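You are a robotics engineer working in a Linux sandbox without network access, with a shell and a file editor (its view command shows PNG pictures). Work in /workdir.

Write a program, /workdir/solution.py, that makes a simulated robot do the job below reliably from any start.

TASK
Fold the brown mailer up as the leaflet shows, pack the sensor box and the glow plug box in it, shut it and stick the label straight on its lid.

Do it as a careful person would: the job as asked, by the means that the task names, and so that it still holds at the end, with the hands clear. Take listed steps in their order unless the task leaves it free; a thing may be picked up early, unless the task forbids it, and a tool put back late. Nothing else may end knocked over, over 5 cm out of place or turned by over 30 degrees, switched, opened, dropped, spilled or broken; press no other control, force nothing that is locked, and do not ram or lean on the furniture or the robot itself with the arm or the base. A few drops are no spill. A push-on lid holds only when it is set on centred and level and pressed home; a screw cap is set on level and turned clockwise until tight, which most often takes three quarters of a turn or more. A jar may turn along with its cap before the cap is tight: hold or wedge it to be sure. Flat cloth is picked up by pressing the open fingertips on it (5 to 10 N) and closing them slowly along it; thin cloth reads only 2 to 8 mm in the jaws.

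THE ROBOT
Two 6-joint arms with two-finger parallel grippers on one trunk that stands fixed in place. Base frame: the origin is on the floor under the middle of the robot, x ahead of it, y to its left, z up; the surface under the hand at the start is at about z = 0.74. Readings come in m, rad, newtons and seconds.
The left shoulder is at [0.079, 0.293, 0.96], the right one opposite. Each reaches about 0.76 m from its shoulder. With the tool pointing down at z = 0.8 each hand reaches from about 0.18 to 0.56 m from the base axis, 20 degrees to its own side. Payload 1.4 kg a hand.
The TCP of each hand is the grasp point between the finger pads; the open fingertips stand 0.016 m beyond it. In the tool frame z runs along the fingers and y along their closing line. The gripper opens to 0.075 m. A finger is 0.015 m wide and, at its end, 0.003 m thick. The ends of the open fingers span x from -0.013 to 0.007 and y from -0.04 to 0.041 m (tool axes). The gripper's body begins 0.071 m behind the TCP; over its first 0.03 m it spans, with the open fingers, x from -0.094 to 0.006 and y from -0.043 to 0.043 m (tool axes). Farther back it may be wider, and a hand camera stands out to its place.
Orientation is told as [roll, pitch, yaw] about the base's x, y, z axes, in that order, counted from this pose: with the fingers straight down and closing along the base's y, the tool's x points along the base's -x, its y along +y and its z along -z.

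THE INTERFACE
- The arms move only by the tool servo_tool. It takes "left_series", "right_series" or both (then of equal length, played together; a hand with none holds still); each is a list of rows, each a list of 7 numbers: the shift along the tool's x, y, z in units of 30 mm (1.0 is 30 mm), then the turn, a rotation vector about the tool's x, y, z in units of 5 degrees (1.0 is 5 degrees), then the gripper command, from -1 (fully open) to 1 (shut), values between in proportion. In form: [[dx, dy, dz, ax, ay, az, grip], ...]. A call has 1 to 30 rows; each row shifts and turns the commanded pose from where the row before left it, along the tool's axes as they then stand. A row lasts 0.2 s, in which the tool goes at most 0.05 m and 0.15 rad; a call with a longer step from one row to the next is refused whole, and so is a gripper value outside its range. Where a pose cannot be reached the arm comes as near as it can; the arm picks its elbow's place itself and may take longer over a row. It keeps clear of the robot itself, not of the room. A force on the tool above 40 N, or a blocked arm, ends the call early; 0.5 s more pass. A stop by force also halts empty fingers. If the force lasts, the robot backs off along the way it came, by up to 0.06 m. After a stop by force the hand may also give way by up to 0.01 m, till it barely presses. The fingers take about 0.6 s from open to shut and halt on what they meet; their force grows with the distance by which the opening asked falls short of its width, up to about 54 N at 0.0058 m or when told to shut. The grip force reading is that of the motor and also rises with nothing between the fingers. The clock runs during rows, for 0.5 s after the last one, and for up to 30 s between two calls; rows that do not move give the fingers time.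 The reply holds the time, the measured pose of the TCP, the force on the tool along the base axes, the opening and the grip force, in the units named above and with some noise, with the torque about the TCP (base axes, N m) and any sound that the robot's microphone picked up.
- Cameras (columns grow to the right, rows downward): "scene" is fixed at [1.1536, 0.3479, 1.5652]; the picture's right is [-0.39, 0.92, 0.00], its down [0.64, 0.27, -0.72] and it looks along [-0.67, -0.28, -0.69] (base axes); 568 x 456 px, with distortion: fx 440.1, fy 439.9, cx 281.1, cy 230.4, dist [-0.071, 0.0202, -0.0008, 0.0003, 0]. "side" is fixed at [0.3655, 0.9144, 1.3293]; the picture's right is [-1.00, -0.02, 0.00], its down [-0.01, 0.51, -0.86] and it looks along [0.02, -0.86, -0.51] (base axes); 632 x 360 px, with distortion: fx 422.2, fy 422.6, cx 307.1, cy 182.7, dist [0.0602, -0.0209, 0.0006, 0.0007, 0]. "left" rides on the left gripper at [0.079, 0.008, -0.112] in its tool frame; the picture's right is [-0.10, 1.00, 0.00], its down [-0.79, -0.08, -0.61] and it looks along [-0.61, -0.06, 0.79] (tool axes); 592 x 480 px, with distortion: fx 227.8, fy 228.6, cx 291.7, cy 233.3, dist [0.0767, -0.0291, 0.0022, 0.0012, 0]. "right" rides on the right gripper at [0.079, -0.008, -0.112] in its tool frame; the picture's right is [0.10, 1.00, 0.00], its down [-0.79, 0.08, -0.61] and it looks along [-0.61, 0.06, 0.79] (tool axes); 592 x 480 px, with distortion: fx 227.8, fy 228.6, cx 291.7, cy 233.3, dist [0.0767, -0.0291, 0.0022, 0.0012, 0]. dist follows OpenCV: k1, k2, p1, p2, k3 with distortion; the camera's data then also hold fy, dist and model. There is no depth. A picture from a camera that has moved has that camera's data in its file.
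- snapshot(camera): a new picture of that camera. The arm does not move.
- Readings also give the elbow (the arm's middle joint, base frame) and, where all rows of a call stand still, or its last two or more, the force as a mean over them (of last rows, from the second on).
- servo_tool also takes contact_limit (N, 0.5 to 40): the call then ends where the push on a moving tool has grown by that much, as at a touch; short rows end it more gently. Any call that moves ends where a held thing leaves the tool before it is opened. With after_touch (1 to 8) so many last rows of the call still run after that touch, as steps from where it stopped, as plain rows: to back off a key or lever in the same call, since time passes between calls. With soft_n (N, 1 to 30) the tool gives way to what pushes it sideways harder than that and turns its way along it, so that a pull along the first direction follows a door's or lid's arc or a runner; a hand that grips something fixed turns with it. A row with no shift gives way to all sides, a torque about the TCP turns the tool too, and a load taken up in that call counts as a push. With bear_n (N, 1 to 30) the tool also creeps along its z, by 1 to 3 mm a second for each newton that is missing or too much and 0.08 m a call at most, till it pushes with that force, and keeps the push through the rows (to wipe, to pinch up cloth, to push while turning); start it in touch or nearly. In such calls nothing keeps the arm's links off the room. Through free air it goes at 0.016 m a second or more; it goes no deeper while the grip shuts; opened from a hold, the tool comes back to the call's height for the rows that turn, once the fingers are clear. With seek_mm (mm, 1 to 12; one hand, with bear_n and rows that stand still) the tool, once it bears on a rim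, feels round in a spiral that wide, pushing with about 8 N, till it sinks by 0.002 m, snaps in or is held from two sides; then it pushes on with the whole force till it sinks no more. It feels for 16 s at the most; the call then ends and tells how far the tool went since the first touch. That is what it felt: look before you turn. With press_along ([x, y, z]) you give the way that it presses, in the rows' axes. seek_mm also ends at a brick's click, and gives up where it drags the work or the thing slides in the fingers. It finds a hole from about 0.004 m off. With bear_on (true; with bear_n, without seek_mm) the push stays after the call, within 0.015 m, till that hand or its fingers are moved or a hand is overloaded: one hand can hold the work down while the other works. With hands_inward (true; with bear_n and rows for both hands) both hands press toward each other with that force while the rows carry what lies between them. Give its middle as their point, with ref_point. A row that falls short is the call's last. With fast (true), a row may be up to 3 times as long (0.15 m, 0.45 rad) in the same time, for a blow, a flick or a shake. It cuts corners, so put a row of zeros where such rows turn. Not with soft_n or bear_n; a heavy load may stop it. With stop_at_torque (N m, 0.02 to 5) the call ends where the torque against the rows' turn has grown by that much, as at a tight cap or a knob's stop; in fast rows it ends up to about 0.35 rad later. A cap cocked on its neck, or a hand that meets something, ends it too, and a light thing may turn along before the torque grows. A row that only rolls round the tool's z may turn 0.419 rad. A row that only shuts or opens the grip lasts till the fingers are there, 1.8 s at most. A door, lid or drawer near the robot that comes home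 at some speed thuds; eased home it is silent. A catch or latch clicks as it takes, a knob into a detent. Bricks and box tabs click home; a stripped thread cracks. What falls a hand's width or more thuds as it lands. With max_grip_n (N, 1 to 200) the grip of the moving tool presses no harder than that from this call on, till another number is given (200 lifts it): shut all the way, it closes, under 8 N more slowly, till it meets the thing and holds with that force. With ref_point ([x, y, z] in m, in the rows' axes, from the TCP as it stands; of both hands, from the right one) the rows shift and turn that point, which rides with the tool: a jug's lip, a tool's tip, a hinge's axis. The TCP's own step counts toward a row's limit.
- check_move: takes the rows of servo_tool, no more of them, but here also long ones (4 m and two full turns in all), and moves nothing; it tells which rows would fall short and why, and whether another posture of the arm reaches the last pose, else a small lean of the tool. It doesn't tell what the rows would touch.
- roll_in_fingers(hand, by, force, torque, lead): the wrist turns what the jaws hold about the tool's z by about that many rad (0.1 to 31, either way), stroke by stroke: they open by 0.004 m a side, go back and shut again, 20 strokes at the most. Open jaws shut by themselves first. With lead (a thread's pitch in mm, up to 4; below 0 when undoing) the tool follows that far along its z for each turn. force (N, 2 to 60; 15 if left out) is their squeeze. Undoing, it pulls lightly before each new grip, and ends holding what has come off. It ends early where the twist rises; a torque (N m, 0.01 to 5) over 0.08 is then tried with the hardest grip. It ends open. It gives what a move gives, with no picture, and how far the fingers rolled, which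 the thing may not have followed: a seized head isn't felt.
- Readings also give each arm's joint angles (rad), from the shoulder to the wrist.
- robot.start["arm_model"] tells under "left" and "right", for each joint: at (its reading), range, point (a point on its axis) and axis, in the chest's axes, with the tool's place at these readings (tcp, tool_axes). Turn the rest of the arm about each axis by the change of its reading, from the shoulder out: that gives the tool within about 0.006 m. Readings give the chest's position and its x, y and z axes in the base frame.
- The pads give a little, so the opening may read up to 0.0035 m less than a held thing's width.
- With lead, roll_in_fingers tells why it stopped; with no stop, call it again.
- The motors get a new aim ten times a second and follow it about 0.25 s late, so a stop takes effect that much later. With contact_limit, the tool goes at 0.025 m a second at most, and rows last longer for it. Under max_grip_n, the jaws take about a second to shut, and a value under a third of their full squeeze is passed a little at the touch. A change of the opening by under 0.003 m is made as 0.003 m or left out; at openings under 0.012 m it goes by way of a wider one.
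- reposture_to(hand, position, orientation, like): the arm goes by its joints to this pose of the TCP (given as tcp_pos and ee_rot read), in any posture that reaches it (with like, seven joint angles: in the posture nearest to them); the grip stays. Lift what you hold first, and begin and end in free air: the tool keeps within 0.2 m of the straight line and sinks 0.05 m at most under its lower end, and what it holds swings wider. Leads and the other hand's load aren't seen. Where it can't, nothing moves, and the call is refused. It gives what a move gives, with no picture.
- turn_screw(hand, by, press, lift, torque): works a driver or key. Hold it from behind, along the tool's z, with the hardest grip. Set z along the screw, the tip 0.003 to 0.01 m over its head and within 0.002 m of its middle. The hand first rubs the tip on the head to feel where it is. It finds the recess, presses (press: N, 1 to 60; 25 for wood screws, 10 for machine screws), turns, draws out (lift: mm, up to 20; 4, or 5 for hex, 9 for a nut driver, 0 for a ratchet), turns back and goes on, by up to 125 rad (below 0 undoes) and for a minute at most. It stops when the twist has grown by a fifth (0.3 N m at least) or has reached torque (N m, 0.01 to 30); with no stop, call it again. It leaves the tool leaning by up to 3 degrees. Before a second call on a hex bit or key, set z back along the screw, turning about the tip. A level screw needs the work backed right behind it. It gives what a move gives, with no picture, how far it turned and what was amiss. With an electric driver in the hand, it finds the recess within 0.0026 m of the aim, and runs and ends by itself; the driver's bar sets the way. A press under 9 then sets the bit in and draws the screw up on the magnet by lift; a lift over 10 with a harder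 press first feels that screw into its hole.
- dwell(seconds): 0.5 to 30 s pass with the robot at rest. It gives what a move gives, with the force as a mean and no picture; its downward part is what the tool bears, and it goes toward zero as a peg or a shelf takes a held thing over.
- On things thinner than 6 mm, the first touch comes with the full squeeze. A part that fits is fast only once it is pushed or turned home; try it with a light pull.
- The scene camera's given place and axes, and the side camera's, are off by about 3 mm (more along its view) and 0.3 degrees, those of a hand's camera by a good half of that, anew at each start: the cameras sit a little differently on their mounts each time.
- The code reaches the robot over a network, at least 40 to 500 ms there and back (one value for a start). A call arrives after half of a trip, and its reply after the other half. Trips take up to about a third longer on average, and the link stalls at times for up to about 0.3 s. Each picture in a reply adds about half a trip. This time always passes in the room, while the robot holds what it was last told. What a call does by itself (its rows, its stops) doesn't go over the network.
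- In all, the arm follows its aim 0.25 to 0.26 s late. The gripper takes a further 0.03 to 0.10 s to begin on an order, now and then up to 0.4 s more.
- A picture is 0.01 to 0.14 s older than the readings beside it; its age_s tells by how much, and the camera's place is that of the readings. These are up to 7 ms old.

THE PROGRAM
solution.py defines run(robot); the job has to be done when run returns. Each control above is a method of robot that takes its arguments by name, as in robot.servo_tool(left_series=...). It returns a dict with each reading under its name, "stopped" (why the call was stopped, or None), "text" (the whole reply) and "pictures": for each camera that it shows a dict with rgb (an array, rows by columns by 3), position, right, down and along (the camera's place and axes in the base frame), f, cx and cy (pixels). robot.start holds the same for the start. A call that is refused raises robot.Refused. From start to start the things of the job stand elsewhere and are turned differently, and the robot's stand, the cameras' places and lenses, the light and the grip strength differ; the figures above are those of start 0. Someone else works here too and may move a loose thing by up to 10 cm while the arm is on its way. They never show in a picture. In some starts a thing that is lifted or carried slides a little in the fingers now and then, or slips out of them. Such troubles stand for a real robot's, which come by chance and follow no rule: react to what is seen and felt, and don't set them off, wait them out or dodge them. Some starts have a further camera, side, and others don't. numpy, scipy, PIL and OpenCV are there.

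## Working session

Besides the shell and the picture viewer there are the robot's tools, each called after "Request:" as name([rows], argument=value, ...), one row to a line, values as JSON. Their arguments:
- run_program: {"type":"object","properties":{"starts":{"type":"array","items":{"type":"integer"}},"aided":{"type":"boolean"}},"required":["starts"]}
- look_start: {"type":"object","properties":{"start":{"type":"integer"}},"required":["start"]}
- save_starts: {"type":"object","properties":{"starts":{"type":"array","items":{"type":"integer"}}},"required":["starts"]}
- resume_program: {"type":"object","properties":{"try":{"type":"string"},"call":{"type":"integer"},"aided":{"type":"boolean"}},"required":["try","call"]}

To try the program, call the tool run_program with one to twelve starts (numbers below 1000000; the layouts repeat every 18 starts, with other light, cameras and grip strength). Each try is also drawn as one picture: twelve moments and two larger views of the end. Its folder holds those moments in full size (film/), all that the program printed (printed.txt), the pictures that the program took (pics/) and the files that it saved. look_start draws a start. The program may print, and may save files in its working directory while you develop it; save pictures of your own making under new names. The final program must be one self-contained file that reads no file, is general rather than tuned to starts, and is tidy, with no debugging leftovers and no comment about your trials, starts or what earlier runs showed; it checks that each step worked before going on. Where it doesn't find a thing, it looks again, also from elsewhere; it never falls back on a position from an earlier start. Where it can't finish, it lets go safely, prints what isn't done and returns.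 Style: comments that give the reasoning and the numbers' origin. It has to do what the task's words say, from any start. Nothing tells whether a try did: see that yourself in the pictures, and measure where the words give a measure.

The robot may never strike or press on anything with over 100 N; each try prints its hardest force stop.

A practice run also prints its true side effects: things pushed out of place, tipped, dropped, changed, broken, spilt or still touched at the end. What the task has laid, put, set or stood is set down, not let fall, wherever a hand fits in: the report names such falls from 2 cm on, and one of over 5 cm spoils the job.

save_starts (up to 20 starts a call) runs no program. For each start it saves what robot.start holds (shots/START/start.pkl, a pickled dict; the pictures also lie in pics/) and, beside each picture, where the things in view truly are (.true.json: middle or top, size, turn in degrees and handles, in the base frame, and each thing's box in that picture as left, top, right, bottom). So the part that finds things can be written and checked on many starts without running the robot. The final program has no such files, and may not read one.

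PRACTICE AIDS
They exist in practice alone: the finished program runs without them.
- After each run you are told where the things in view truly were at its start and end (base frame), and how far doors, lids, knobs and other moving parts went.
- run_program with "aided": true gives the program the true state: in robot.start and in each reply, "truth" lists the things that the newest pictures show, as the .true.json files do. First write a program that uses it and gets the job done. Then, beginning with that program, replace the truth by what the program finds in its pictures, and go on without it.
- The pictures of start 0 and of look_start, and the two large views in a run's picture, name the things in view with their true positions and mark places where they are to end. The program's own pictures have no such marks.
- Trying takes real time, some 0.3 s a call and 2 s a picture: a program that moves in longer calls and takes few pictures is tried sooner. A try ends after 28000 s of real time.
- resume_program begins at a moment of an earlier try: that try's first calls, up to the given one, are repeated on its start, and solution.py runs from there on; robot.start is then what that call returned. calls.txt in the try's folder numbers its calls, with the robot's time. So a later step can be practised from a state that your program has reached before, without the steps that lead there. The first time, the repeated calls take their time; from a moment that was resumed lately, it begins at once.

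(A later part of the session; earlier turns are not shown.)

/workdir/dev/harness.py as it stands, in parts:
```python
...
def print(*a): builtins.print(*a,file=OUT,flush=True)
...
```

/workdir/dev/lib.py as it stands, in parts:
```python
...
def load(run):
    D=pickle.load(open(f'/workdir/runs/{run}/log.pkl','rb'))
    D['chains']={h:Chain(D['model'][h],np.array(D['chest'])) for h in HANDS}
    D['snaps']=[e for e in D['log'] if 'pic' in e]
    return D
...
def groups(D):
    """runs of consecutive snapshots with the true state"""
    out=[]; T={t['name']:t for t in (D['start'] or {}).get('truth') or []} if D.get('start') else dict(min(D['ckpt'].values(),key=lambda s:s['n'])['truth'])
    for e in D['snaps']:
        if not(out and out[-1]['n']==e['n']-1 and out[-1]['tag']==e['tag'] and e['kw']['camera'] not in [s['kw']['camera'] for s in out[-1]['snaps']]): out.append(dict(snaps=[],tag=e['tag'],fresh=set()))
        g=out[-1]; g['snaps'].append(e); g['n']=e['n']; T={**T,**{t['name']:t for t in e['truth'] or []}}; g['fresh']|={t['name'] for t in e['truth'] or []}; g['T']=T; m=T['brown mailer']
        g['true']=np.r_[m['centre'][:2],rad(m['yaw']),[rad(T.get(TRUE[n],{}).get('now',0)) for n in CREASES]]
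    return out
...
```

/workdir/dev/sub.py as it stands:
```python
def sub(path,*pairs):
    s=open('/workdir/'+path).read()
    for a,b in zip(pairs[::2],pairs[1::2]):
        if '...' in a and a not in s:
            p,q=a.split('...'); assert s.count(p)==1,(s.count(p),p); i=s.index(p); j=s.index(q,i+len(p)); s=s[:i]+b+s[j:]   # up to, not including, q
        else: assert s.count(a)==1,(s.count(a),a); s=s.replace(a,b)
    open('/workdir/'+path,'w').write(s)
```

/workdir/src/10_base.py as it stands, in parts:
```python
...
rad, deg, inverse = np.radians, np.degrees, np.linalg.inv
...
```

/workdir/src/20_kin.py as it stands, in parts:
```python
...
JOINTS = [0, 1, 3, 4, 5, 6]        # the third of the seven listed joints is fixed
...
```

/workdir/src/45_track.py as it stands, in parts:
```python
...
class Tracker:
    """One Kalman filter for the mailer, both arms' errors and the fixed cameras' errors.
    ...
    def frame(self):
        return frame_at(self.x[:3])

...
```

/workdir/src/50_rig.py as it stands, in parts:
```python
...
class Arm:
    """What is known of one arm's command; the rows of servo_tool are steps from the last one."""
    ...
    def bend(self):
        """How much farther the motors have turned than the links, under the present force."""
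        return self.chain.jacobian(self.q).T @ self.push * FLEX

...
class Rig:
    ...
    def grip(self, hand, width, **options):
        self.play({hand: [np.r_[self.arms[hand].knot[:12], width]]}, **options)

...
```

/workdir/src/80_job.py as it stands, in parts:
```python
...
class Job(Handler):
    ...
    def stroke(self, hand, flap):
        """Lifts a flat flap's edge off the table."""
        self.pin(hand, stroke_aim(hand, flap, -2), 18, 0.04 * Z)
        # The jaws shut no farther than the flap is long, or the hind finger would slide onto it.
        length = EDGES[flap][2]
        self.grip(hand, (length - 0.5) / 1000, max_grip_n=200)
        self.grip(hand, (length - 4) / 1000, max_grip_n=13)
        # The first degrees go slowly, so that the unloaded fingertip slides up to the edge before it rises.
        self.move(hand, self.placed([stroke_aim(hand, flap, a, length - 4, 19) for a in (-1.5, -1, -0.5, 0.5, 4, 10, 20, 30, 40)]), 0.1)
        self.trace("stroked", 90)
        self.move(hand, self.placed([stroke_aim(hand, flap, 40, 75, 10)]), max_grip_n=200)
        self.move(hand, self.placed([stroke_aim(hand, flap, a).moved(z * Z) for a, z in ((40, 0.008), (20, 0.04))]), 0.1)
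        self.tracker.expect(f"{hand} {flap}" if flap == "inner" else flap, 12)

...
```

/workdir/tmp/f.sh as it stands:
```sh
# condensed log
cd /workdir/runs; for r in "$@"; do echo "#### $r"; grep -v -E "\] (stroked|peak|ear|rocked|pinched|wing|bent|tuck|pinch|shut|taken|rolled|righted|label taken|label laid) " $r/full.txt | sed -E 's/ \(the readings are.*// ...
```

```bash
cd /workdir && sed -n 1,100p src/60_aims.py; grep -h -E "lifting|stroked" -A0 runs/061_start29/full.txt runs/062_start21/full.txt runs/063_start32/full.txt runs/060*/full.txt runs/061_start24/full.txt | paste - - | cut -c1-150
```

```text
# ------------------------------------------------------------------ hand poses
# All paths are written in mm for the mailer's right side and mirrored for its left.


def at(side, point, camera, lean=0, toward=0, width=0.0):
    """An aim in the mailer's frame; camera and toward are headings in degrees from its x."""
    flip = np.array([SIDE[side], 1, 1])
    return Aim(tool(flip * point / 1000, flip * heading(rad(camera)), lean, flip * heading(rad(toward))), width / 1000)


def on_panel(name, point, **angles):
    """Where a point of the flat blank (mm) lies in the mailer's frame, with creases at these angles."""
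    point = np.array(point, float)
    while name != "floor":
        parent, hinge, axis, _ = PANELS[name]
        point = apply(about(hinge * 1000, axis * rad(angles.get(name.split()[-1], 0))), point)
        name = parent
    return point


def backed(aim, distance):
    """The aim drawn back along the fingers."""
    return aim.moved(-distance * aim.at[:3, 2])


# Where a flat flap is taken by its edge: middle of its crease, way out, length, camera's heading, lean toward it.
EDGES = {"front": ((40, -WALL_Y), -Y, FRONT_END - WALL_Y, 0, 0),
         "tuck": ((35, TUCK_Y), Y, TUCK_END - TUCK_Y, 0, 0),
         "inner": ((INNER_X, -3), X, END_X - INNER_X, -90, 26)}


def stroke_aim(side, flap, tilt, width=75.0, newtons=0.0):
    """Open jaws astride a flat flap, tilted about the fingertip that presses behind its crease."""
    crease, out, length, camera, lean = EDGES[flap]
    pivot = np.r_[crease, CARD * 1000] - out * 0.65 * (75 - length)
    flip = np.array([SIDE[side], 1, 1])
    upright = at(side, pivot + out * width / 2 + 7 * np.sin(rad(lean)) * Z, camera, lean, camera).at
    tilted = about(flip * pivot / 1000, rad(tilt) * np.cross(flip * out, Z)) @ upright
    force = -newtons * (Z + flip * out * (0.08 + tilt / 220))
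    return Aim(tilted, width / 1000, force, np.cross(flip * pivot / 1000 - tilted[:3, 3], force))


def front_aim(angle, r):
    return at("right", on_panel("front", (30, -WALL_Y - r, -2.5), front=angle), 185, np.interp(angle, [20, 120, 165], [48, 66, 60]), -82)


def back_aim(angle, lid, x, y, camera=-44, lean=49, toward=48):
    return at("left", on_panel("tuck", (x, y, -3), back=angle, lid=lid, tuck=8 * (y > TUCK_Y)), camera, lean, toward)


# The finger's way under the tuck and down the rising lid and back wall, as arguments of back_aim.
BACK_START = (0, 0, 80, 290)
BACK = [(0, 0, 65, 274), (4, 3, 62, 272), (10, 8, 60, 262), (18, 12, 58, 212), (30, 14, 58, 200),
        (41, 14, 58, 168, -55, 51, 56), (47, 8, 56, 132, -65, 52, 62), (53, 0, 54, 109, -70, 52, 65),
        (70, 0, 52, 107, -70, 51, 65), (90, 0, 50, 107, -75, 46, 68), (115, 0, 48, 107, -70, 38, 70),
        (140, 0, 45, 108, -60, 32, 70), (158, 0, 45, 105, -60, 30, 70)]
# Where the other hand pins the floor meanwhile, leaning out of the rising wall's way.
BACK_PIN = at("left", (0, -32, 2.8), -15, 49, -110, 6)
FRONT_PIN = at("right", (0, 22, 2.8), 180, 8, -175, 10)


def front_grasp(side, wall, x=-44, lean=32, width=None):
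    """Jaws across the front wall, 22 mm below its rim, the wrist leaning away from the given side."""
    aim = at(side, (x, -WALL_Y, 46), 180, lean, 180)
    return Aim(about(mm(0, -WALL_Y, 1.4), X * rad(90 - wall)) @ aim.at, width and width / 1000)


def ear_aim(side, wall, angle, lean, off=4, height=16):
    way = {"front": [(-125, 50, -35), (-105, 50, -15), (-100, 50, -15), (-95, 56, -25), (-85, 57, -12)],
           "back": [(-50, 55, 35), (-80, 55, 0), (-90, 55, -10), (-120, 50, -30), (-135, 52, -45)]}[wall]
    point = on_panel(f"right {wall} ear", (130, (WALL_Y + height) * (1 if wall == "back" else -1), -off), ear=angle, **{wall: lean})
    return at(side, point, *(np.interp(angle, [-35, 0, 45, 90, 140], column) for column in np.transpose(way)))


def roll_aim(side, x, z, lean, width, back=20, y=-10):
    """Jaws across a side wall, with the inner fingertip at x, z."""
    aim = at(side, (x, y, z), -90, np.hypot(lean, back), deg(np.arctan2(-back, lean)), width)
    across = aim.at[:3, 1]
    return aim.moved(across * np.sign(across[0]) * SIDE[side] * width / 2000)


# The way of the inner fingertip over a side wall: x, z, lean outward, opening, lean to the front, y.
ROLL_UP = [(245, 5, 50, 0, 10, -15), (210, 5, 50, 0, 10, -20), (182, 22, 50, 0, 12, -20), (160, 55, 46, 0, 18, -15),
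           (130, 82, 42, 10, 25, -10), (100, 91, 40, 36, 30, -5), (78, 91, 36, 46, 33, 0)]
ROLL_AGAIN = [(120, 97, 50, 74, 25, -5), (70, 100, 46, 72, 30, 0), (50, 94, 42, 62, 34, 0)]
ROLL_DOWN = [(62, 76, 27, 44, 34, 0), (60, 58, 16, 42, 33, 2), (64, 45, 6, 36, 32, 4), (73, 38, 0, 25, 32, 5)]


def side_grasp(side, z, width=None, lean=32):
    """Jaws across a side wall, the wrist leaning to the front to keep clear of the lid."""
    aim = at(side, (90, 5 - (z - 30) * np.tan(rad(32)) + 0.3 * (lean - 32), z), -90, lean, -90)
    return Aim(aim.at, width and width / 1000)


def clamp_aim(hand, wall):
    return front_grasp(OTHER[hand], 89) if wall == "front" else side_grasp(hand, 42)


  == lifting the front flap's edge	--
[115 t=182] stroked  l off[1.5 -4.2 5.1] F[-0.  5. -19.] w63.2/3.9 | (399,24,-48) 	--
  == lifting the front flap's edge	--
[79 t=135] stroked  l off[1.9 -3.4 3.1] F[ 0.  5. -19.] w62.3/3.9 | 	--
  == lifting the front flap's edge	[94 t=153] stroked  l off[0.2 -0.6 2.5] F[ 0.  5. -19.] w63.3/3.9 | front=3
--	  == lifting the tuck flap's edge
[110 t=178] stroked  l off[1.8 3.1 2.7] F[ 0. -5. -19.] w57.5/3.9 | front=15	--
  == lifting the right inner flap's edge	--
[313 t=517] stroked  r off[5.2 1.6 2.9] F[-5.  0. -19.] w30.6/60.5 | tuck=18	--
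  == lifting the left inner flap's edge	[330 t=540] stroked  l off[-7.7 -2.2 3.8] F[ 5. -0. -19.] w61.0/74.5 | 
--	  == lifting the front flap's edge
--	[114 t=180] stroked  l off[1.5 -2.7 2. ] F[ 0.  5. -19.] w62.5/4.0 | (389,81,-29) 
--	  == lifting the front flap's edge
[129 t=201] stroked  l off[1.7 -2.8 1.7] F[ 0.  5. -19.] w63.5/4.0 | 	--
  == lifting the tuck flap's edge	[144 t=224] stroked  l off[3.2 3.7 0.5] F[-0. -5. -19.] w57.8/4.0 | (392,86,-30) 
--	  == lifting the right inner flap's edge
--	[319 t=507] stroked  r off[7.2 0.5 2.9] F[-5.  0. -19.] w30.5/61.0 | (449,124,-80) 
--	  == lifting the left inner flap's edge
[335 t=532] stroked  l off[-6.4 -2.9 2.5] F[ 5.  0. -19.] w61.7/75.0 | (449,124,-81) 	--
  == lifting the front flap's edge	--
[102 t=135] stroked  l off[-0.2 -2.5 1.4] F[ 0.  5. -19.] w62.0/4.1 | (400,14,-29) front=4	--
  == lifting the front flap's edge	[116 t=150] stroked  l off[-1.7 -1.4 0.8] F[ 0.  5. -19.] w63.4/4.1 | (402,20,-29) front=45
--	  == lifting the tuck flap's edge
[132 t=172] stroked  l off[1.7 3.8 1.5] F[-0. -5. -19.] w57.8/4.1 | (404,14,-28) tuck=42	--
  == lifting the right inner flap's edge	[239 t=351] stroked  r off[-0.7 1.6 2.7] F[-5.  0. -19.] w9.9/60.6 | (376,12,-27) RI=41
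--	  == lifting the left inner flap's edge
--	[276 t=401] stroked  l off[-7. -2.4 2.2] F[ 5. -0. -19.] w61.0/75.0 | LI=42
--	  == lifting the front flap's edge
--	lifting the front flap's edge: the arm would touch the robot
--	  == lifting the front flap's edge
--	[119 t=154] stroked  l off[-2.5 -2.3 2.7] F[ 0.  5. -19.] w63.2/4.0 | (380,96,-37) front=41
--	  == lifting the tuck flap's edge
[135 t=176] stroked  l off[-0.1 0.4 0.5] F[-0. -5. -19.] w56.9/4.0 | (378,88,-36) tuck=41	--
  == lifting the right inner flap's edge	--
[333 t=468] stroked  r off[10.2 -5.8 3.4] F[-5. -0. -19.] w30.4/60.9 | RI=42	--
  == lifting the left inner flap's edge	--
[370 t=515] stroked  l off[-6.  1.3 2.6] F[ 5. -0. -19.] w61.1/74.5 | (473,97,-70) LI=43	--
  == lifting the front flap's edge	--
[265 t=309] stroked  l off[-0.8 0.6 -0.3] F[ 0.  5. -19.] w63.4/4.0 | (464,110,3) 	
```

```bash
cd /workdir && cat > tmp/c14.py <<'E'
import sys; sys.path.insert(0,'/workdir/dev')
from lib import *
np.set_printoptions(precision=1)
for run,*ns in [a.split(':') for a in sys.argv[1:]]:
    D=load(run); G=groups(D)
    for n in map(int,ns):
        print('==',run,n)
        for e in D['log']:
            if n-8<=e['n']<=n:
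                if 'pic' in e:
                    g=[g for g in G if g['n']>=e['n']][0]; print(e['n'],'snap',e['kw']['camera']); continue
                T=[g for g in G if g['n']<=e['n']][-1]['true']; tr=Tracker(D['chains']); tr.x=e['x']; h='left'; r=e['r']
                q=np.array(r[h+'_joint angles'])[JOINTS]; a=Arm(D['chains'][h],e['qd'][h]); a.push=e['push'][h]
                tip=inverse(tr.frame)@D['chains'][h].tip(q-a.bend(),tr[h]); w=r[h+'_gripper_width']
                print(e['n'],'t%.1f'%r['time_s'],len(e['kw'].get('left_series',[])),{k:v for k,v in e['kw'].items() if 'series' not in k},'tip',tip[:3,3]*1e3,'tilt %.1f'%deg(tip[2,1]),'w %.1f'%(w*1e3),'f',r[h+'_finger_force'],'err',tr.frame[:2,:2].T@(tr.x[:2]-T[:2])*1e3, 'q',deg(q).round())
E
python3 tmp/c14.py 063_start32:102:116 062_start21:114:129; sed -n 1,262p src/50_rig.py
```

```text
== 063_start32 102
94 t144.6 4 {} tip [  3.1 246.1  43.2] tilt 0.1 w 4.7 f 0.0 err [ 2.  -4.1] q [  7.  42.  90.  21.  85. -12.]
95 snap left
96 t146.6 0 {} tip [  3.1 246.8  43.2] tilt 0.1 w 4.7 f 0.1 err [ 2.2 -4.7] q [  7.  42.  90.  21.  85. -12.]
97 snap right
98 t148.5 5 {} tip [ -2.  241.5   4.2] tilt -0.1 w 4.7 f 0.0 err [ 0.7 -4.3] q [  7.  47.  93.  16.  85. -12.]
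99 t151.9 14 {} tip [-77.2 234.7   5.9] tilt -1.0 w 4.7 f 0.0 err [ 0.7 -4.3] q [  1.  37. 110.   7.  97.  15.]
100 t153.8 6 {} tip [-75.9 234.8  55. ] tilt -0.2 w 4.7 f 0.0 err [ 0.7 -4.3] q [  2.  31. 106.  17.  98.  16.]
101 snap scene
102 snap side
== 063_start32 116
108 t166.5 2 {} tip [-42.8 -86.2   6.7] tilt 2.0 w 74.7 f 0.1 err [-0.2 -4.8] q [48. 44. 94. 40. 92. 19.]
109 t167.3 1 {} tip [-42.5 -85.6   6.5] tilt 2.0 w 74.7 f 0.2 err [-0.2 -4.8] q [48. 44. 94. 40. 92. 19.]
110 t168.1 1 {} tip [-43.8 -86.7   6.5] tilt 2.0 w 74.7 f 0.1 err [-0.2 -4.8] q [48. 44. 94. 40. 92. 19.]
111 t169.9 6 {} tip [-39.1 -87.9   1.7] tilt 1.9 w 74.7 f 0.0 err [-0.2 -4.8] q [48. 45. 94. 38. 93. 20.]
112 t170.9 1 {'max_grip_n': 200} tip [-38.8 -87.5   2.1] tilt 2.0 w 68.0 f 12.8 err [-0.2 -4.8] q [48. 45. 94. 38. 93. 19.]
113 t176.5 1 {'max_grip_n': 13} tip [-38.8 -87.5   2.1] tilt 2.0 w 67.8 f 12.2 err [-0.2 -4.8] q [48. 45. 94. 38. 93. 19.]
114 t179.8 13 {} tip [-38.6 -75.   24.9] tilt -37.0 w 62.5 f 0.2 err [-0.2 -4.8] q [ 29.  45. 101.  33.  52.  -1.]
115 t180.8 2 {'max_grip_n': 200} tip [-38.2 -77.9  29.2] tilt -37.5 w 74.0 f 0.1 err [-0.2 -4.8] q [ 29.  44. 101.  33.  50.   0.]
116 t182.6 6 {} tip [-40.7 -84.7  56.6] tilt -19.7 w 75.0 f 0.1 err [-0.2 -4.8] q [38. 36. 98. 40. 70. 10.]
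== 062_start21 114
106 t165.8 1 {} tip [-35.  253.5   7.8] tilt -1.6 w 75.0 f 0.1 err [-1.3  0.1] q [ -8.  56.  71.  53.  91. -27.]
107 t167.7 6 {} tip [-33.  253.7   2.1] tilt -2.1 w 74.7 f 0.1 err [-1.3  0.1] q [ -8.  57.  72.  51.  89. -27.]
108 t168.7 1 {'max_grip_n': 200} tip [-32.8 253.5   2.7] tilt -2.2 w 63.3 f 12.9 err [-1.3  0.1] q [ -8.  57.  72.  51.  89. -27.]
109 t174.4 1 {'max_grip_n': 13} tip [-32.8 253.5   2.7] tilt -2.2 w 63.3 f 12.9 err [-1.3  0.1] q [ -8.  57.  72.  51.  89. -27.]
110 t177.6 13 {} tip [-33.3 240.8  23.8] tilt 37.0 w 57.5 f 6.8 err [-1.3  0.1] q [  8.  47.  97.  24. 129. -13.]
111 t178.7 2 {'max_grip_n': 200} tip [-33.4 246.   29.8] tilt 37.9 w 74.3 f 0.1 err [-1.3  0.1] q [  8.  47.  97.  24. 131. -14.]
112 t180.5 6 {} tip [-36.7 248.6  54.9] tilt 19.4 w 75.0 f 0.0 err [-1.3  0.1] q [  0.  44.  86.  43. 111. -20.]
113 snap scene
114 snap side
== 062_start21 129
121 snap right
122 t194.1 4 {} tip [ 49.  168.9   4. ] tilt -0.1 w 4.6 f 0.0 err [-0.5  0.3] q [ 5. 45. 97. 14. 91.  2.]
123 t195.9 6 {} tip [ 24.6 124.1   5.4] tilt 0.4 w 4.4 f 0.0 err [-0.5  0.3] q [ 10.  38. 109.   8.  93.   6.]
124 t197.8 6 {} tip [ 24.3 123.8  55.9] tilt 0.6 w 4.6 f 0.1 err [-0.5  0.3] q [ 10.  32. 106.  18.  94.   6.]
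125 snap scene
126 snap side
127 snap left
128 snap right
129 t204.1 0 {} tip [ 45.3 161.   55. ] tilt 0.7 w 4.6 f 0.1 err [-0.9  0.5] q [ 10.  32. 106.  18.  94.   6.]


# ------------------------------------------------------------------ moving the arms

FULL_OPENING = 0.075
ROWS_PER_CALL, ROW_TIME = 30, 0.2
# Ways round things, shortest first: how far the hand rises, draws back toward its shoulder and steps aside.
DETOURS = sorted(((rise, back, aside) for rise in (0, 0.04, 0.1, 0.18, 0.25) for back in (0, 0.05, 0.11)
                  for aside in (0, 0.06, 0.14)), key=lambda way: np.dot(way, [1, 1.2, 1.4]))
# Friction keeps each joint this far behind its aim (rad), so the aim is led by as much.
LAG = np.array([0.003, 0.012, 0.010, 0.006, 0.006, 0.006])
# N m per rad between a joint and its aim, from pressing on the table and reading the force.
STIFFNESS = np.array([80.0, 80.0, 80.0, 10.0, 10.0, 10.0])
# Rad per N m between a motor and its link: pressed on the table, the tips read 3 to 8 mm too low.
FLEX = np.array([0.0005, 0.0007, 0.0005, 0.008, 0.010, 0.010])


def tool(point, to_camera, lean=0.0, toward=None):
    """A fingertip pose. Upright, the fingers point down and the camera stands out along to_camera;
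    from there the wrist is leant by `lean` degrees toward the level direction `toward`."""
    x = unit([to_camera[0], to_camera[1], 0])
    R = np.array([x, np.cross(-Z, x), -Z]).T
    if lean:
        R = turn(rad(lean) * np.cross(Z, unit(x if toward is None else toward))) @ R
    return pose(point, R)


class Aim:
    """A waypoint: the fingertips' pose, the opening (None keeps it), and the force and torque
    that they are to put on the work there."""

    def __init__(self, at, width=None, force=(0, 0, 0), torque=(0, 0, 0)):
        self.at, self.width, self.push = at, width, np.r_[force, torque].astype(float)

    def within(self, frame):
        R = frame[:3, :3]
        return Aim(frame @ self.at, self.width, R @ self.push[:3], R @ self.push[3:])

    def moved(self, d):
        return Aim(shifted(self.at, d), self.width)

    def pushing(self, force):
        return Aim(self.at, self.width, force)


class Arm:
    """What is known of one arm's command; the rows of servo_tool are steps from the last one."""

    def __init__(self, chain, joints):
        self.chain, self.width = chain, FULL_OPENING
        self.load = NO_LOAD                 # balls that fill what the hand carries
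        self.restart(joints)

    def restart(self, joints):
        self.q = joints.copy()              # where the joints are meant to be
        self.push = np.zeros(6)
        self.lead = np.zeros(6)             # against friction
        self.late = False
        self.aim = self.chain.tip(joints)   # the pose that the robot has been given

    @property
    def knot(self):
        return np.r_[self.q, self.push, self.width]

    def wound(self, knot):
        """The joint aims that make the soft joints deliver a knot's force."""
        return knot[:6] + self.chain.jacobian(knot[:6]).T @ knot[6:12] * (1 / STIFFNESS + FLEX)

    def bend(self):
        """How much farther the motors have turned than the links, under the present force."""
        return self.chain.jacobian(self.q).T @ self.push * FLEX

    def row(self, knot):
        """The row that leads to a knot of a path: six joint positions, force, torque and opening."""
        self.lead = np.clip(self.lead + 2 * (knot[:6] - self.q), -LAG, LAG)
        self.q, self.push, self.width = knot[:6], knot[6:12], knot[12]
        aim = self.chain.tip(np.clip(self.wound(knot) + self.lead, *(self.chain.range + [0.004, -0.004]).T))
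        # A row may not be longer than 0.05 m and 0.15 rad; what is left over goes into the next.
        length = max(np.divide(gap(self.aim @ inverse(TIP), aim @ inverse(TIP)), [0.045, 0.14]))
        self.late = length > 1
        aim = between(self.aim, aim, 1 / length) if self.late else aim
        step = TIP @ inverse(self.aim) @ aim @ inverse(TIP)
        self.aim = aim
        grip = np.clip(1 - 2 * self.width / FULL_OPENING, -1, 1)
        return [*(step[:3, 3] / 0.03).tolist(), *(deg(turn_of(step[:3, :3])) / 5).tolist(), float(grip)]


class Rig:
    """The robot, moved in true base-frame poses of the fingertips."""

    def __init__(self, robot):
        self.robot, self.reading = robot, robot.start
        chest = np.array(self.reading["chest position"])
        self.chains = {hand: Chain(self.reading["arm_model"][hand], chest) for hand in HANDS}
        self.arms = {hand: Arm(self.chains[hand], self.joints(hand)) for hand in HANDS}
        self.tracker = Tracker(self.chains)
        self.clicks = 0
        self.fixed_cameras = [c for c in ("scene", "side") if c in robot.start["pictures"]]

    def joints(self, hand):
        return np.array(self.reading[hand + "_joint angles"])[JOINTS]

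    def width(self, hand):
        return self.reading[hand + "_gripper_width"]

    def force(self, hand):
        return np.array(self.reading[hand + "_contact_force"])

    def tip(self, hand):
        """Where the fingertips are."""
        return self.chains[hand].tip(self.joints(hand) - self.arms[hand].bend(), self.tracker[hand])

    def goal(self, hand):
        """Where they were last sent."""
        return self.chains[hand].tip(self.arms[hand].q, self.tracker[hand])

    def behind(self, hand):
        return (self.goal(hand) - self.tip(hand))[:3, 3]

    def plan(self, hand, aims, speed):
        """Knots, a row apart, along straight lines through the aims."""
        arm, error = self.arms[hand], self.tracker[hand]
        knot, last, path = arm.knot, self.goal(hand), []
        for aim in aims:
            start, end = knot[6:], np.r_[aim.push, knot[12] if aim.width is None else aim.width]
            change = end - start
            distance, angle = gap(last, aim.at)
            distance = max(distance, np.linalg.norm(change[:3]) / 700)   # the arm gives about 700 N/m
            angle += 0.02 * np.linalg.norm(change[:3])                   # and the wrist up to 0.02 rad/N
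            rows = max(distance / (speed * ROW_TIME), angle / min(0.11, speed * ROW_TIME * 8), abs(change[6]) / 0.025)
            rows = max(1, int(np.ceil(rows - 1e-6)))
            for i in range(1, rows + 1):
                q = arm.chain.solve(between(last, aim.at, i / rows), error)
                if arm.chain.margin(q) < 0:
                    raise Failed(f"the {hand} hand cannot reach where it has to go")
                knot = np.r_[q, start + change * i / rows]
                path.append(knot)
            last = aim.at
        return path

    def balls(self, hand, q=None, width=None):
        """Balls that fill an arm where it is meant to be, or at other joint readings."""
        arm, error = self.arms[hand], self.tracker[hand]
        q = (arm.q if q is None else q) + arm.chain.offsets(arm.q, error)
        centres, radii = arm_balls(arm.chain, q, arm.width if width is None else width, arm.load)
        return apply(arm.chain.foot(error), centres), radii

    def check_room(self, paths):
        balls = {hand: self.balls(hand, paths[hand][:, :6], paths[hand][:, 12].max()) if hand in paths
                 else self.balls(hand) for hand in HANDS}
        # The robot itself judges the poses that it is given, which lie up to 9 cm beyond a pressing hand.
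        given = [arm_balls(self.chains[hand], np.array([self.arms[hand].wound(knot) for knot in path]), path[:, 12].max())
                 for hand, path in paths.items()]
        if apart(*balls.values()).min() < 0.006 or min(clearance(b, [BEAM]).min() for b in [*balls.values(), *given]) < 0.002:
            raise Failed("the arm would touch the robot")

    def play(self, paths, **options):
        """Runs joint paths of one or both arms together; the shorter one is stretched."""
        count = max(len(path) for path in paths.values())
        for hand, path in paths.items():
            knots = np.vstack([self.arms[hand].knot, path])
            at = np.linspace(0, len(path), count + 1)[1:]
            paths[hand] = np.array([np.interp(at, np.arange(len(knots)), column) for column in knots.T]).T
        self.check_room(paths)
        rows = {hand: [self.arms[hand].row(knot) for knot in path] for hand, path in paths.items()}
        while any(self.arms[hand].late for hand in paths):
            count += 1
            for hand, path in paths.items():
                rows[hand].append(self.arms[hand].row(path[-1]))
        for first in range(0, count, ROWS_PER_CALL):
            series = {hand + "_series": rows[hand][first:first + ROWS_PER_CALL] for hand in paths}
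            before = {hand: self.joints(hand) for hand in HANDS}
            self.reading = self.robot.servo_tool(**series, **options)
            self.clicks += str(self.reading.get("heard")).count("click")
            short = [hand for hand in paths if any(key.startswith(hand + " hand out of reach") for key in self.reading)]
            if self.reading["stopped"] or short:
                # The robot has dropped the old command and goes on from where the arm stands.
                holds = {hand: [self.arms[hand].knot] for hand in HANDS if hand not in paths and self.arms[hand].push.any()}
                for hand in HANDS if self.reading["stopped"] else paths:
                    self.arms[hand].restart(self.joints(hand) if hand in paths else before[hand])
                if holds and self.reading["stopped"]:
                    self.play({hand: path * 3 for hand, path in holds.items()})
                return False
        return True

    def move(self, hand, aims, speed=0.15, **options):
        return self.move_both({hand: aims}, speed, **options)

    def move_both(self, ways, speed=0.15, **options):
        return self.play({hand: self.plan(hand, aims, speed) for hand, aims in ways.items()}, **options)

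    def grip(self, hand, width, **options):
        self.play({hand: [np.r_[self.arms[hand].knot[:12], width]]}, **options)

    def correction(self, hand, axes):
        """The change of force, along the given axes, that would bring the fingertips to their goal."""
        J = self.chains[hand].jacobian(self.arms[hand].q)[:3]
        give = axes @ (J * (1 / STIFFNESS + FLEX)) @ J.T @ axes.T
        return np.linalg.solve(give, axes @ self.behind(hand)) @ axes

    def drive(self, hand, aims, step=0.014, axes=(X, Y, Z), limit=16.0, tolerance=0.003, tries=3, **options):
        """Follows a path against a load; tells whether the hand got to its end. The arm gives
        3 to 7 mm a newton, so after each short step the force is raised by what it fell behind."""
        arm, axes = self.arms[hand], np.array(axes)
        stops, last, width = [], self.goal(hand), arm.width
        for aim in aims:
            n = max(1, int(np.ceil(np.dot(gap(last, aim.at), [1, 0.05]) / step - 0.3)))
            new = width if aim.width is None else aim.width
            stops += [Aim(between(last, aim.at, t), width + t * (new - width)) for t in np.arange(1, n + 1) / n]
            last, width = aim.at, new
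        halts = 0
        for i, stop in enumerate(stops + (stops[-1:] or [Aim(last)]) * tries):
            if i >= len(stops) and np.linalg.norm(axes @ self.behind(hand)) < tolerance:
                return True
            force = arm.push[:3] + 0.9 * self.correction(hand, axes)
            halts += not self.move(hand, [stop.pushing(force * min(1, limit / (np.linalg.norm(force) + 1e-9)))], 0.1, **options)
            if halts > 2:
                raise Failed(f"the {hand} arm is held up")
        return np.linalg.norm(axes @ self.behind(hand)) < 2 * tolerance

    def travel(self, hand, aim, obstacles, room=0.015):
        """Goes through free air, joint by joint, by the first of some detours that keeps clear."""
        arm, chain, error = self.arms[hand], self.chains[hand], self.tracker[hand]
        width = arm.width if aim.width is None else aim.width
        ends = self.goal(hand), aim.at
        last = chain.solve(aim.at, error)
        if chain.margin(last) < 0:
            raise Failed(f"the {hand} hand cannot reach where it has to go")
        other, best = self.balls(OTHER[hand]), (-room, None)
        for rise, back, aside in DETOURS:
            level = max(T[2, 3] for T in ends) + rise
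            stops = [chain.solve(shifted(T, Z * (level - T[2, 3]) - SIDE[hand] * aside * Y
                                         + back * unit((chain.point[0] - T[:3, 3]) * [1, 1, 0])), error)
                     for T in ends if rise or back or aside]
            stops = [arm.q] + [np.clip(q, *(chain.range + [0.05, -0.05]).T) for q in stops if not np.isnan(q).any()] + [last]
            q = np.vstack([np.linspace(a, b, self._rows(chain, a, b) + 1)[1:] for a, b in zip(stops, stops[1:])])
            balls = self.balls(hand, np.vstack([arm.q, q]), max(width, arm.width))
            to_robot = np.minimum(clearance(balls, [BEAM]), apart(balls, other) - 0.012)
            if to_robot[1:].min() < 0.003:
                continue
            # Near its ends a way may be as tight as the ends themselves are.
            gaps = np.minimum(clearance(balls, obstacles), to_robot)
            slack = 0.002 * np.arange(len(gaps)) - 0.004
            allowed = np.minimum(room, np.minimum(gaps[0] + slack, gaps[-1] + slack[::-1]))
            best = max(best, ((gaps - allowed).min(), q), key=lambda pair: pair[0])
            if best[0] >= 0:
                break
        q = best[1]
        if q is None:
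            raise Blocked(f"the {hand} hand finds no free way")
        done = self.play({hand: np.c_[q, np.zeros((len(q), 6)), np.linspace(arm.width, width, len(q) + 1)[1:]]})
        # A stop leaves the robot's own command a little off ours. In free air the joints show by how much.
        if done and (np.abs(self.joints(hand) - arm.q) > 0.008 + 1.5 * LAG).any():
            arm.aim, arm.q = chain.tip(self.joints(hand) + arm.lead), self.joints(hand)
            self.play({hand: [np.r_[last, np.zeros(6), width]] * 2})
        return done

    @staticmethod
    def _rows(chain, a, b):
        """Rows for a move between two joint positions, at 0.2 m and 0.6 rad a second at most."""
        poses = chain.tip(np.linspace(a, b, 7))
        return 1 + int(6 * max(max(np.divide(gap(A, B), [0.04, 0.12])) for A, B in zip(poses, poses[1:])))
```

```bash
cd /workdir && sed -i 's/n-8<=/n-5<=/; s/, .q.,deg(q).round())/)/' tmp/c14.py; python3 tmp/c14.py 063_start32:114:129 062_start21:79:94 060_start2:102:116 061_start29:115 060_start7:119 061_start24:265 | sed "s/{'max_grip_n': /g/; s/{}//"; sh tmp/f.sh 061_start29 | tail -4 | cut -c1-600
```

```text
== 063_start32 114
109 t167.3 1  tip [-42.5 -85.6   6.5] tilt 2.0 w 74.7 f 0.2 err [-0.2 -4.8]
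110 t168.1 1  tip [-43.8 -86.7   6.5] tilt 2.0 w 74.7 f 0.1 err [-0.2 -4.8]
111 t169.9 6  tip [-39.1 -87.9   1.7] tilt 1.9 w 74.7 f 0.0 err [-0.2 -4.8]
112 t170.9 1 g200} tip [-38.8 -87.5   2.1] tilt 2.0 w 68.0 f 12.8 err [-0.2 -4.8]
113 t176.5 1 g13} tip [-38.8 -87.5   2.1] tilt 2.0 w 67.8 f 12.2 err [-0.2 -4.8]
114 t179.8 13  tip [-38.6 -75.   24.9] tilt -37.0 w 62.5 f 0.2 err [-0.2 -4.8]
== 063_start32 129
124 t188.8 1  tip [-42.8 -85.1   6.4] tilt 2.2 w 75.0 f 0.0 err [-0.1 -5.4]
125 t189.5 1  tip [-41.6 -85.9   7.6] tilt 2.3 w 75.0 f 0.0 err [-0.1 -5.4]
126 t191.3 6  tip [-38.  -86.8   1.6] tilt 2.1 w 74.7 f 0.0 err [-0.1 -5.4]
127 t192.3 1 g200} tip [-38.  -86.3   1.2] tilt 2.2 w 67.3 f 8.6 err [-0.1 -5.4]
128 t197.9 1 g13} tip [-38.  -86.3   1.2] tilt 2.2 w 67.3 f 8.7 err [-0.1 -5.4]
129 t201.1 13  tip [-38.4 -75.   24.6] tilt -36.6 w 63.5 f 8.7 err [-0.1 -5.4]
== 062_start21 79
74 t122.7 1  tip [-41.8 -84.9   7.4] tilt 2.2 w 74.7 f 0.0 err [-2.2  0.4]
75 t123.5 1  tip [-41.6 -86.3   7.2] tilt 1.7 w 74.7 f 0.2 err [-2.2  0.4]
76 t125.4 6  tip [-38.1 -86.5   3. ] tilt 2.1 w 74.5 f 0.1 err [-2.2  0.4]
77 t126.4 1 g200} tip [-38.3 -86.8   3. ] tilt 2.2 w 67.4 f 9.4 err [-2.2  0.4]
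78 t132.1 1 g13} tip [-38.3 -86.8   3. ] tilt 2.2 w 67.4 f 8.8 err [-2.2  0.4]
79 t135.3 13  tip [-38.1 -75.6  25.9] tilt -37.5 w 62.3 f 0.0 err [-2.2  0.4]
== 062_start21 94
89 t144.8 1  tip [-41.8 -85.4   7.9] tilt 2.3 w 75.0 f 0.2 err [-1.9  0.1]
90 t145.6 1  tip [-40.5 -85.7   7.6] tilt 2.2 w 75.0 f 0.1 err [-1.9  0.1]
91 t147.5 6  tip [-40.7 -84.5   2.3] tilt 2.3 w 75.0 f 0.1 err [-1.9  0.1]
92 t148.6 1 g200} tip [-41.  -85.3   2.2] tilt 2.5 w 67.4 f 7.1 err [-1.9  0.1]
93 t149.8 1 g13} tip [-40.7 -86.2   2.1] tilt 2.4 w 63.9 f 8.5 err [-1.9  0.1]
94 t153.1 13  tip [-39.8 -72.8  25.4] tilt -36.4 w 63.3 f 12.2 err [-1.9  0.1]
== 060_start2 102
97 t123.5 1  tip [-41.4 -84.2   6.7] tilt 2.2 w 74.5 f 0.1 err [-0.7  0.9]
98 t125.4 6  tip [-39.1 -85.9   1.4] tilt 2.2 w 74.3 f 0.0 err [-0.7  0.9]
99 t126.4 1 g200} tip [-38.7 -87.    2. ] tilt 2.2 w 67.5 f 11.9 err [-0.7  0.9]
100 t132.1 1 g13} tip [-39.2 -86.8   2.1] tilt 2.2 w 67.3 f 11.6 err [-0.7  0.9]
101 t135.4 13  tip [-40.2 -74.8  24.2] tilt -36.8 w 62.0 f 0.1 err [-0.7  0.9]
102 snap scene
== 060_start2 116
111 t142.4 2  tip [-40.8 -85.7   8.7] tilt 2.2 w 74.8 f 0.1 err [ 0.2 -0.1]
112 t144.3 6  tip [-41.  -85.6   1.7] tilt 2.3 w 74.6 f 0.1 err [ 0.2 -0.1]
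113 t145.3 1 g200} tip [-41.4 -86.    1.2] tilt 2.5 w 66.8 f 7.0 err [ 0.2 -0.1]
114 t146.4 1 g13} tip [-40.7 -85.3   1.3] tilt 2.5 w 65.9 f 13.1 err [ 0.2 -0.1]
115 t149.7 13  tip [-41.7 -73.6  23.6] tilt -35.9 w 63.4 f 7.4 err [ 0.2 -0.1]
116 snap scene
== 061_start29 115
110 t169.3 1  tip [-43.1 -86.8   7.1] tilt 1.7 w 74.9 f 0.0 err [3.8 0.2]
111 t170.0 1  tip [-42.4 -86.9   7.3] tilt 1.7 w 74.9 f 0.1 err [3.8 0.2]
112 t171.8 6  tip [-41.2 -85.5   3.2] tilt 2.2 w 74.5 f 0.0 err [3.8 0.2]
113 t172.8 1 g200} tip [-40.5 -87.    3.6] tilt 2.4 w 67.1 f 8.1 err [3.8 0.2]
114 t178.3 1 g13} tip [-40.5 -86.5   3.6] tilt 2.3 w 66.7 f 14.3 err [3.8 0.2]
115 t182.0 13  tip [-38.5 -76.5  27.9] tilt -37.0 w 63.2 f 3.5 err [3.8 0.2]
== 060_start7 119
114 t146.5 1  tip [-42.3 -85.3   7.8] tilt 2.0 w 74.8 f 0.1 err [ 0.5 -1. ]
115 t148.4 6  tip [-41.7 -86.    2.3] tilt 2.0 w 74.5 f 0.0 err [ 0.5 -1. ]
116 t149.4 1 g200} tip [-40.9 -86.4   2.6] tilt 1.9 w 66.4 f 4.2 err [ 0.5 -1. ]
117 t150.9 1 g13} tip [-41.4 -87.3   2.2] tilt 2.1 w 63.4 f 11.8 err [ 0.5 -1. ]
118 t154.2 13  tip [-42.6 -74.6  25.5] tilt -36.7 w 63.2 f 10.3 err [ 0.5 -1. ]
119 snap scene
== 061_start24 265
260 snap left
261 t302.1 2  tip [-40.  -87.1   9.8] tilt 2.1 w 75.0 f 0.1 err [4.2 4. ]
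262 t304.0 6  tip [-39.4 -87.    0.8] tilt 2.3 w 74.8 f 0.1 err [4.2 4. ]
263 t305.0 1 g200} tip [-38.9 -87.7   1.5] tilt 2.5 w 67.0 f 6.6 err [4.2 4. ]
264 t305.9 1 g13} tip [-39.1 -88.3   1. ] tilt 2.6 w 63.4 f 6.0 err [4.2 4. ]
265 t309.1 13  tip [-40.8 -71.6  22.5] tilt -35.3 w 63.4 f 5.7 err [4.2 4. ]
#### 061_start29
 [32] label (323,-334,-101) err (2,-2,0) [32] glow (453,335,95) err (2,-1,1) [32] sens (403,472,-34) err (3,1,0) [32] cal 0.98 0.98 0.94 0.98 0.96 0.91 0.97 0.97 0.94 0.96 0.93 0.97 (448,49,165) easel [758.5 72.5 3.2]
 == moving glow plug box out of way [36] glow (455,335,94) err (4,-1,0) [55] look 0.98 (448,48,165)  [55] glow (319,507,90) err (3,1,0)
 == lifting front flap's edge  to [400. 40.] -45 [69] look 0.98 (430,38,203)   to [400. 40.] -45 [81] look 0.97 (367,9,252)   to [400. 0.] -45 [93] look 0.97 (371,20,285)   to [400. 20.] -45  [98] !! (left hand): force 40 N [105] look 0.97 (403,21,312)  [121] look 0.96 (405,23,313) front=13  finished 122 190.3 == ckpt end call 122
```

```bash
cd /workdir && grep -n "FRONT_END\b.*=\|TUCK_END.*=\|END_X.*=" src/30_mailer.py | head; cat > tmp/c15.py <<'E'
import glob,pickle
rows=set()
for f in sorted(glob.glob('/workdir/runs/*/log.pkl')):
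    try: L=[e for e in pickle.load(open(f,'rb'))['log'] if e['name']=='servo_tool']
    except Exception: continue
    for a,e,b in zip(L,L[1:],L[2:]):
        if e['kw'].get('max_grip_n')==13:
            h='left' if 'left_series' in e['kw'] else 'right'; c=(1-e['kw'][h+'_series'][-1][6])*37.5; W=lambda x:x['r'][h+'_gripper_width']*1e3-c; F=lambda x:x['r'][h+'_finger_force']
            rows.add((round(c,1),round(W(e),1),'%s first %.1f/%.0f second %.1f/%.0f after %.1f/%.0f'%(f[14:-8],W(a),F(a),W(e),F(e),W(b),F(b))))
for r in sorted(rows): print(r[0],r[2])
E
python3 tmp/c15.py
```

```text
8:SIDE_X, TOP_X, INNER_X, END_X = 93.4, 160.2, 167.1, 231.5   # creases and end of a side wall
10:WALL_Y, LID_Y, TUCK_Y, TUCK_END, FRONT_END = 54.0, 121.0, 225.2, 286.0, 120.3
56.8 063_start32 first 4.7/9 second 4.7/9 after 1.0/8
56.8 062_start24 first 5.1/8 second 4.8/15 after -0.3/7
56.8 060_start2 first 5.4/13 second 5.4/12 after 1.0/8
56.8 060_start7 first 5.6/9 second 5.6/8 after 0.1/6
56.8 062_start21 first 6.5/13 second 6.5/13 after 0.7/7
60.4 060_start7 first 3.9/3 second 0.3/4 after 0.5/3
60.4 063_start32 first 4.1/4 second 0.6/7 after 0.6/6
60.4 060_start7 first 4.3/4 second 0.7/4 after 0.7/5
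60.4 062_start24 first 3.9/3 second 0.7/5 after 0.7/6
60.4 060_start2 first 3.9/4 second 0.8/7 after 0.6/5
60.4 062_start21 first 4.0/3 second 1.0/4 after 0.1/6
60.4 062_start21 first 4.7/7 second 3.3/8 after 0.6/10
60.4 062_start24 first 5.0/8 second 3.5/8 after 0.0/14
60.4 063_start32 first 4.9/9 second 4.9/8 after 1.3/7
60.4 060_start2 first 5.4/12 second 5.4/12 after 0.2/14
62.3 060_start7 first 4.1/4 second 1.1/12 after 0.9/10
62.3 061_start24 first 4.7/7 second 1.1/6 after 1.1/6
62.3 062_start24 first 4.7/7 second 1.5/8 after 1.3/7
62.3 062_start21 first 5.1/7 second 1.6/8 after 1.0/12
62.3 060_start2 first 4.5/7 second 3.6/13 after 1.1/7
62.3 061_start29 first 4.8/8 second 4.4/14 after 0.9/4
62.3 060_start2 first 5.2/12 second 5.0/12 after -0.3/0
62.3 062_start24 first 5.0/10 second 5.0/9 after -1.7/0
62.3 063_start32 first 5.0/9 second 5.0/9 after 1.2/9
62.3 062_start21 first 5.1/9 second 5.1/9 after 0.0/0
62.3 063_start32 first 5.7/13 second 5.5/12 after 0.2/0
```

```bash
cd /workdir && cat > tmp/e.py <<'E'
import sys; sys.path.insert(0,'/workdir/dev')
from sub import sub
sub('src/80_job.py','''        self.grip(hand, (length - 4) / 1000, max_grip_n=13)
''','''        # The last mm take up the pads' give: gently, unless the table's friction alone takes 8 N.
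        self.grip(hand, (length - 4) / 1000, max_grip_n=13 if self.reading[hand + "_finger_force"] < 8 else 200)
''')
E
python3 tmp/e.py; grep -A8 "raising the front" runs/063_start32/full.txt runs/062_start21/full.txt runs/062_start24/full.txt runs/060_start2/full.txt -h | grep -v "^--" | cut -c1-140
```

```text
  == raising the front wall
  to [425. 120.] -45 room 1.17
[215 t=327] look 0.93 (424,125,-45) back=77 
[243 t=390] peak  r off[ 6.2 -5.8 -15.4] F[-3.3 7.1 -6.2] w9.7/0.0 | (426,128,-45) 
[249 t=395] look 0.91 (428,130,-40) front=32 
  == raising the front wall
[262 t=412] glance right 5 tuck=18 RFE=-3 
[282 t=458] peak  r off[-0.1 4.3 10.6] F[-1.2 8.3 -5.5] w10.0/0.0 | (430,135,-40) 
[288 t=463] look 0.93 (429,132,-39) front=87 LFE=-10 RFE=-10 
  == lifting the right inner flap's edge
  to [450. 120.] -80 room 1.02
[309 t=487] look 0.93 (447,120,-80)  
[319 t=507] stroked  r off[7.2 0.5 2.9] F[-5.  0. -19.] w30.5/61.0 | (449,124,-80) 
[325 t=509] look 0.96 (447,120,-81) RI=16 
  == raising the front wall
  to [475.  80.] -60 room 1.05
[198 t=307] look 0.94 (493,81,-52) back=64 
  to [475. 100.] -60 room 1.20
[209 t=329] look 0.95 (479,97,-60)  
[241 t=401] peak  r off[ 3.1 -6.2 -17.8] F[-1.5 3.1 -6.4] w7.8/0.0 | front=15 back=67 LFE=1
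[247 t=406] look 0.96 (487,104,-53) front=31 RFE=-3 
  == raising the front wall
[254 t=416] glance left 5 tuck=7 RW=-6 
[280 t=472] peak  r off[-2.6 5.6 11.9] F[-0.6 8.2 -5.7] w7.8/0.0 | tuck=18 RW=-1
[286 t=477] look 0.94 (491,106,-52) front=87 tuck=14 LFE=-13 RFE=-12 
  == lifting the right inner flap's edge
  to [475.  80.] -70 room 1.30
[304 t=499] look 0.97 (475,82,-70)  
[313 t=517] stroked  r off[5.2 1.6 2.9] F[-5.  0. -19.] w30.6/60.5 | tuck=18
[319 t=520] look 0.97 (474,82,-71) RI=15 
  == raising the front wall
  to [362.5  60. ] -25 room 1.29
[219 t=339] look 0.94 (362,61,-25)  
[248 t=401] peak  r off[-1.  0.4 6.9] F[-0.4 7.8 -6.3] w9.7/0.0 | 
[254 t=406] look 0.89 front=88 LFE=-12 RFE=-9 
  == lifting the right inner flap's edge
[264 t=427] stroked  r off[3.5 2.2 5.3] F[-5. -0. -19.] w9.7/60.4 | RFE=-13
[270 t=430] look 0.93 (354,65,-24) RI=16 
  == lifting the left inner flap's edge
  == raising the front wall
[222 t=321] peak  r off[-3.3 0.6 6.4] F[0.8 7.7 -6.3] w9.9/0.0 | front=147 LFE=-28 RFE=-28 RBE=-9
[228 t=326] look 0.73 front=88 LFE=-13 RFE=-13 
  == lifting the right inner flap's edge
[239 t=351] stroked  r off[-0.7 1.6 2.7] F[-5.  0. -19.] w9.9/60.6 | (376,12,-27) RI=41
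[245 t=354] look 0.81 RI=16 
  == lifting the left inner flap's edge
  to [475. -20.] -75 room 1.30
[266 t=381] look 0.78 (475,-24,-76)  
```

```bash
cd /workdir && cat > tmp/c16.py <<'E'
import sys; sys.path.insert(0,'/workdir/dev')
from lib import *
# run:hand:from:to
np.set_printoptions(precision=0)
for run,h,a,b in [a.split(':') for a in sys.argv[1:]]:
    D=load(run); print('==',run)
    for e in D['log']:
        if int(a)<=e['n']<=int(b):
            if 'pic' in e: print(e['n'],e['kw']['camera'],end='; '); continue
            tr=Tracker(D['chains']); tr.x=e['x']; r=e['r']; M=inverse(tr.frame)
            q=np.array(r[h+'_joint angles'])[JOINTS]; arm=Arm(D['chains'][h],e['qd'][h]); arm.push=e['push'][h]
            tip=(M@D['chains'][h].tip(q-arm.bend(),tr[h]))[:3,3]*1e3; goal=(M@D['chains'][h].tip(arm.q,tr[h]))[:3,3]*1e3
            f=lambda v:' '.join('%.0f'%x for x in v)
            print(e['n'],''.join(k[0] for k in e['kw'] if 'series' in k),'tip',f(tip),'| off',f(tip-goal),'| F',f(M[:3,:3]@arm.push[:3]),'| w%.1f'%(r[h+'_gripper_width']*1e3))
E
python3 tmp/c16.py 063_start32:right:221:242 063_start32:right:262:272 062_start24:right:226:238; cat dev/pics.py; python3 dev/pics.py 063_start32 3 0.8 222 242 243
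```

```text
== 063_start32
221 r tip 29 -134 51 | off -1 -0 -1 | F 0 0 0 | w0.0
222 right; 223 r tip 31 -132 2 | off 1 2 -0 | F 0 0 0 | w0.0
224 r tip 30 -129 4 | off 0 4 1 | F 0 -2 1 | w0.0
225 r tip 29 -131 3 | off -1 3 0 | F 1 -3 2 | w0.0
226 r tip 31 -128 1 | off 1 -4 -3 | F 2 -5 4 | w0.0
227 r tip 31 -114 7 | off 2 0 1 | F 1 -4 4 | w0.0
228 r tip 31 -113 12 | off 1 -3 -2 | F 1 -3 2 | w0.0
229 r tip 30 -112 16 | off 0 -6 -6 | F -0 -1 1 | w0.0
230 r tip 29 -111 18 | off -0 -11 -11 | F -1 1 1 | w0.0
231 r tip 29 -103 26 | off -1 -10 -10 | F -1 3 0 | w0.0
232 r tip 27 -87 39 | off -3 -3 -2 | F -2 5 -0 | w0.0
233 r tip 26 -83 36 | off -4 -8 -11 | F -1 6 -0 | w0.0
234 r tip 26 -68 44 | off -4 -2 -6 | F -1 6 1 | w0.0
235 r tip 30 -42 76 | off 0 16 24 | F 0 4 3 | w0.0
236 r tip 33 -35 73 | off 3 12 23 | F 1 1 2 | w0.0
237 r tip 31 -34 51 | off 1 2 3 | F 0 2 -1 | w0.0
238 r tip 33 -27 42 | off 3 1 -0 | F 0 1 -1 | w0.0
239 r tip 33 -21 38 | off 3 -1 2 | F -0 1 -1 | w0.0
240 r tip 35 -4 44 | off 5 10 20 | F -1 5 -3 | w0.0
241 r tip 37 -9 29 | off 7 4 5 | F -3 7 -6 | w0.0
242 r tip 36 -19 8 | off 6 -6 -15 | F -3 7 -6 | w0.0
== 063_start32
262 right; 263 r tip 29 -135 2 | off -1 -1 -1 | F 0 0 0 | w0.0
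264 r tip 30 -131 4 | off 0 2 1 | F 0 0 -0 | w0.0
265 r tip 31 -132 3 | off 1 2 1 | F 0 -1 1 | w0.0
266 r tip 31 -123 10 | off 1 -1 -0 | F 0 -2 1 | w0.0
267 r tip 29 -109 21 | off -1 3 2 | F 0 -1 1 | w0.0
268 r tip 31 -106 23 | off 1 -0 1 | F 1 -2 2 | w0.0
269 r tip 29 -102 27 | off -1 -2 -1 | F 0 -2 1 | w0.0
270 r tip 29 -96 34 | off -1 -2 -1 | F 0 -1 0 | w0.0
271 r tip 30 -87 37 | off 0 -3 -4 | F 0 0 -0 | w0.0
272 r tip 29 -80 39 | off -1 -6 -8 | F -0 1 0 | w0.0
== 062_start24
226 l tip 105 -386 210 | off 0 -4 0 | F 0 0 0 | w4.0
227 r tip 27 -137 50 | off -3 -3 -2 | F 0 0 0 | w0.0
228 right; 229 r tip 29 -138 3 | off -1 -4 1 | F 0 0 0 | w0.0
230 r tip 32 -133 3 | off 2 1 0 | F -1 3 -2 | w0.0
231 r tip 30 -133 1 | off -0 1 -1 | F -1 3 -2 | w0.0
232 r tip 28 -124 4 | off -2 -0 -1 | F -0 1 -1 | w0.0
233 r tip 30 -115 6 | off 0 -2 -1 | F -0 1 0 | w0.0
234 r tip 30 -109 20 | off 0 -2 -1 | F -0 1 0 | w0.0
235 r tip 30 -107 22 | off 0 -7 -6 | F -0 2 -0 | w0.0
236 r tip 29 -100 31 | off -1 -6 -4 | F -1 4 -1 | w0.0
237 r tip 26 -86 35 | off -4 -2 -6 | F -1 7 -1 | w0.0
238 r tip 26 -80 40 | off -4 -5 -7 | F -1 5 1 | w0.0
import sys; sys.path.insert(0,'/workdir/dev')
from lib import *
# pics.py run cols scale n n n ...  (whole pictures)
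D=load(sys.argv[1]); ims=[]; sc=float(sys.argv[3]); want=[]
for a in sys.argv[4:]: a=list(map(int,a.split('-'))); want+=range(a[0],a[-1]+1)
for e in D['snaps']:
    if e['n'] in want:
        v,tr=getview(D,e); im=v.rgb[:,:,::-1]; im=im[::-1,::-1] if v.camera in HANDS else im
        im=cv2.resize(im,None,fx=sc,fy=sc,interpolation=cv2.INTER_AREA); cv2.putText(im,f"{e['n']} {v.camera} {e['tag']}",(3,14),0,0.5,(0,0,255),2); ims.append(im)
grid(ims,int(sys.argv[2]))
```

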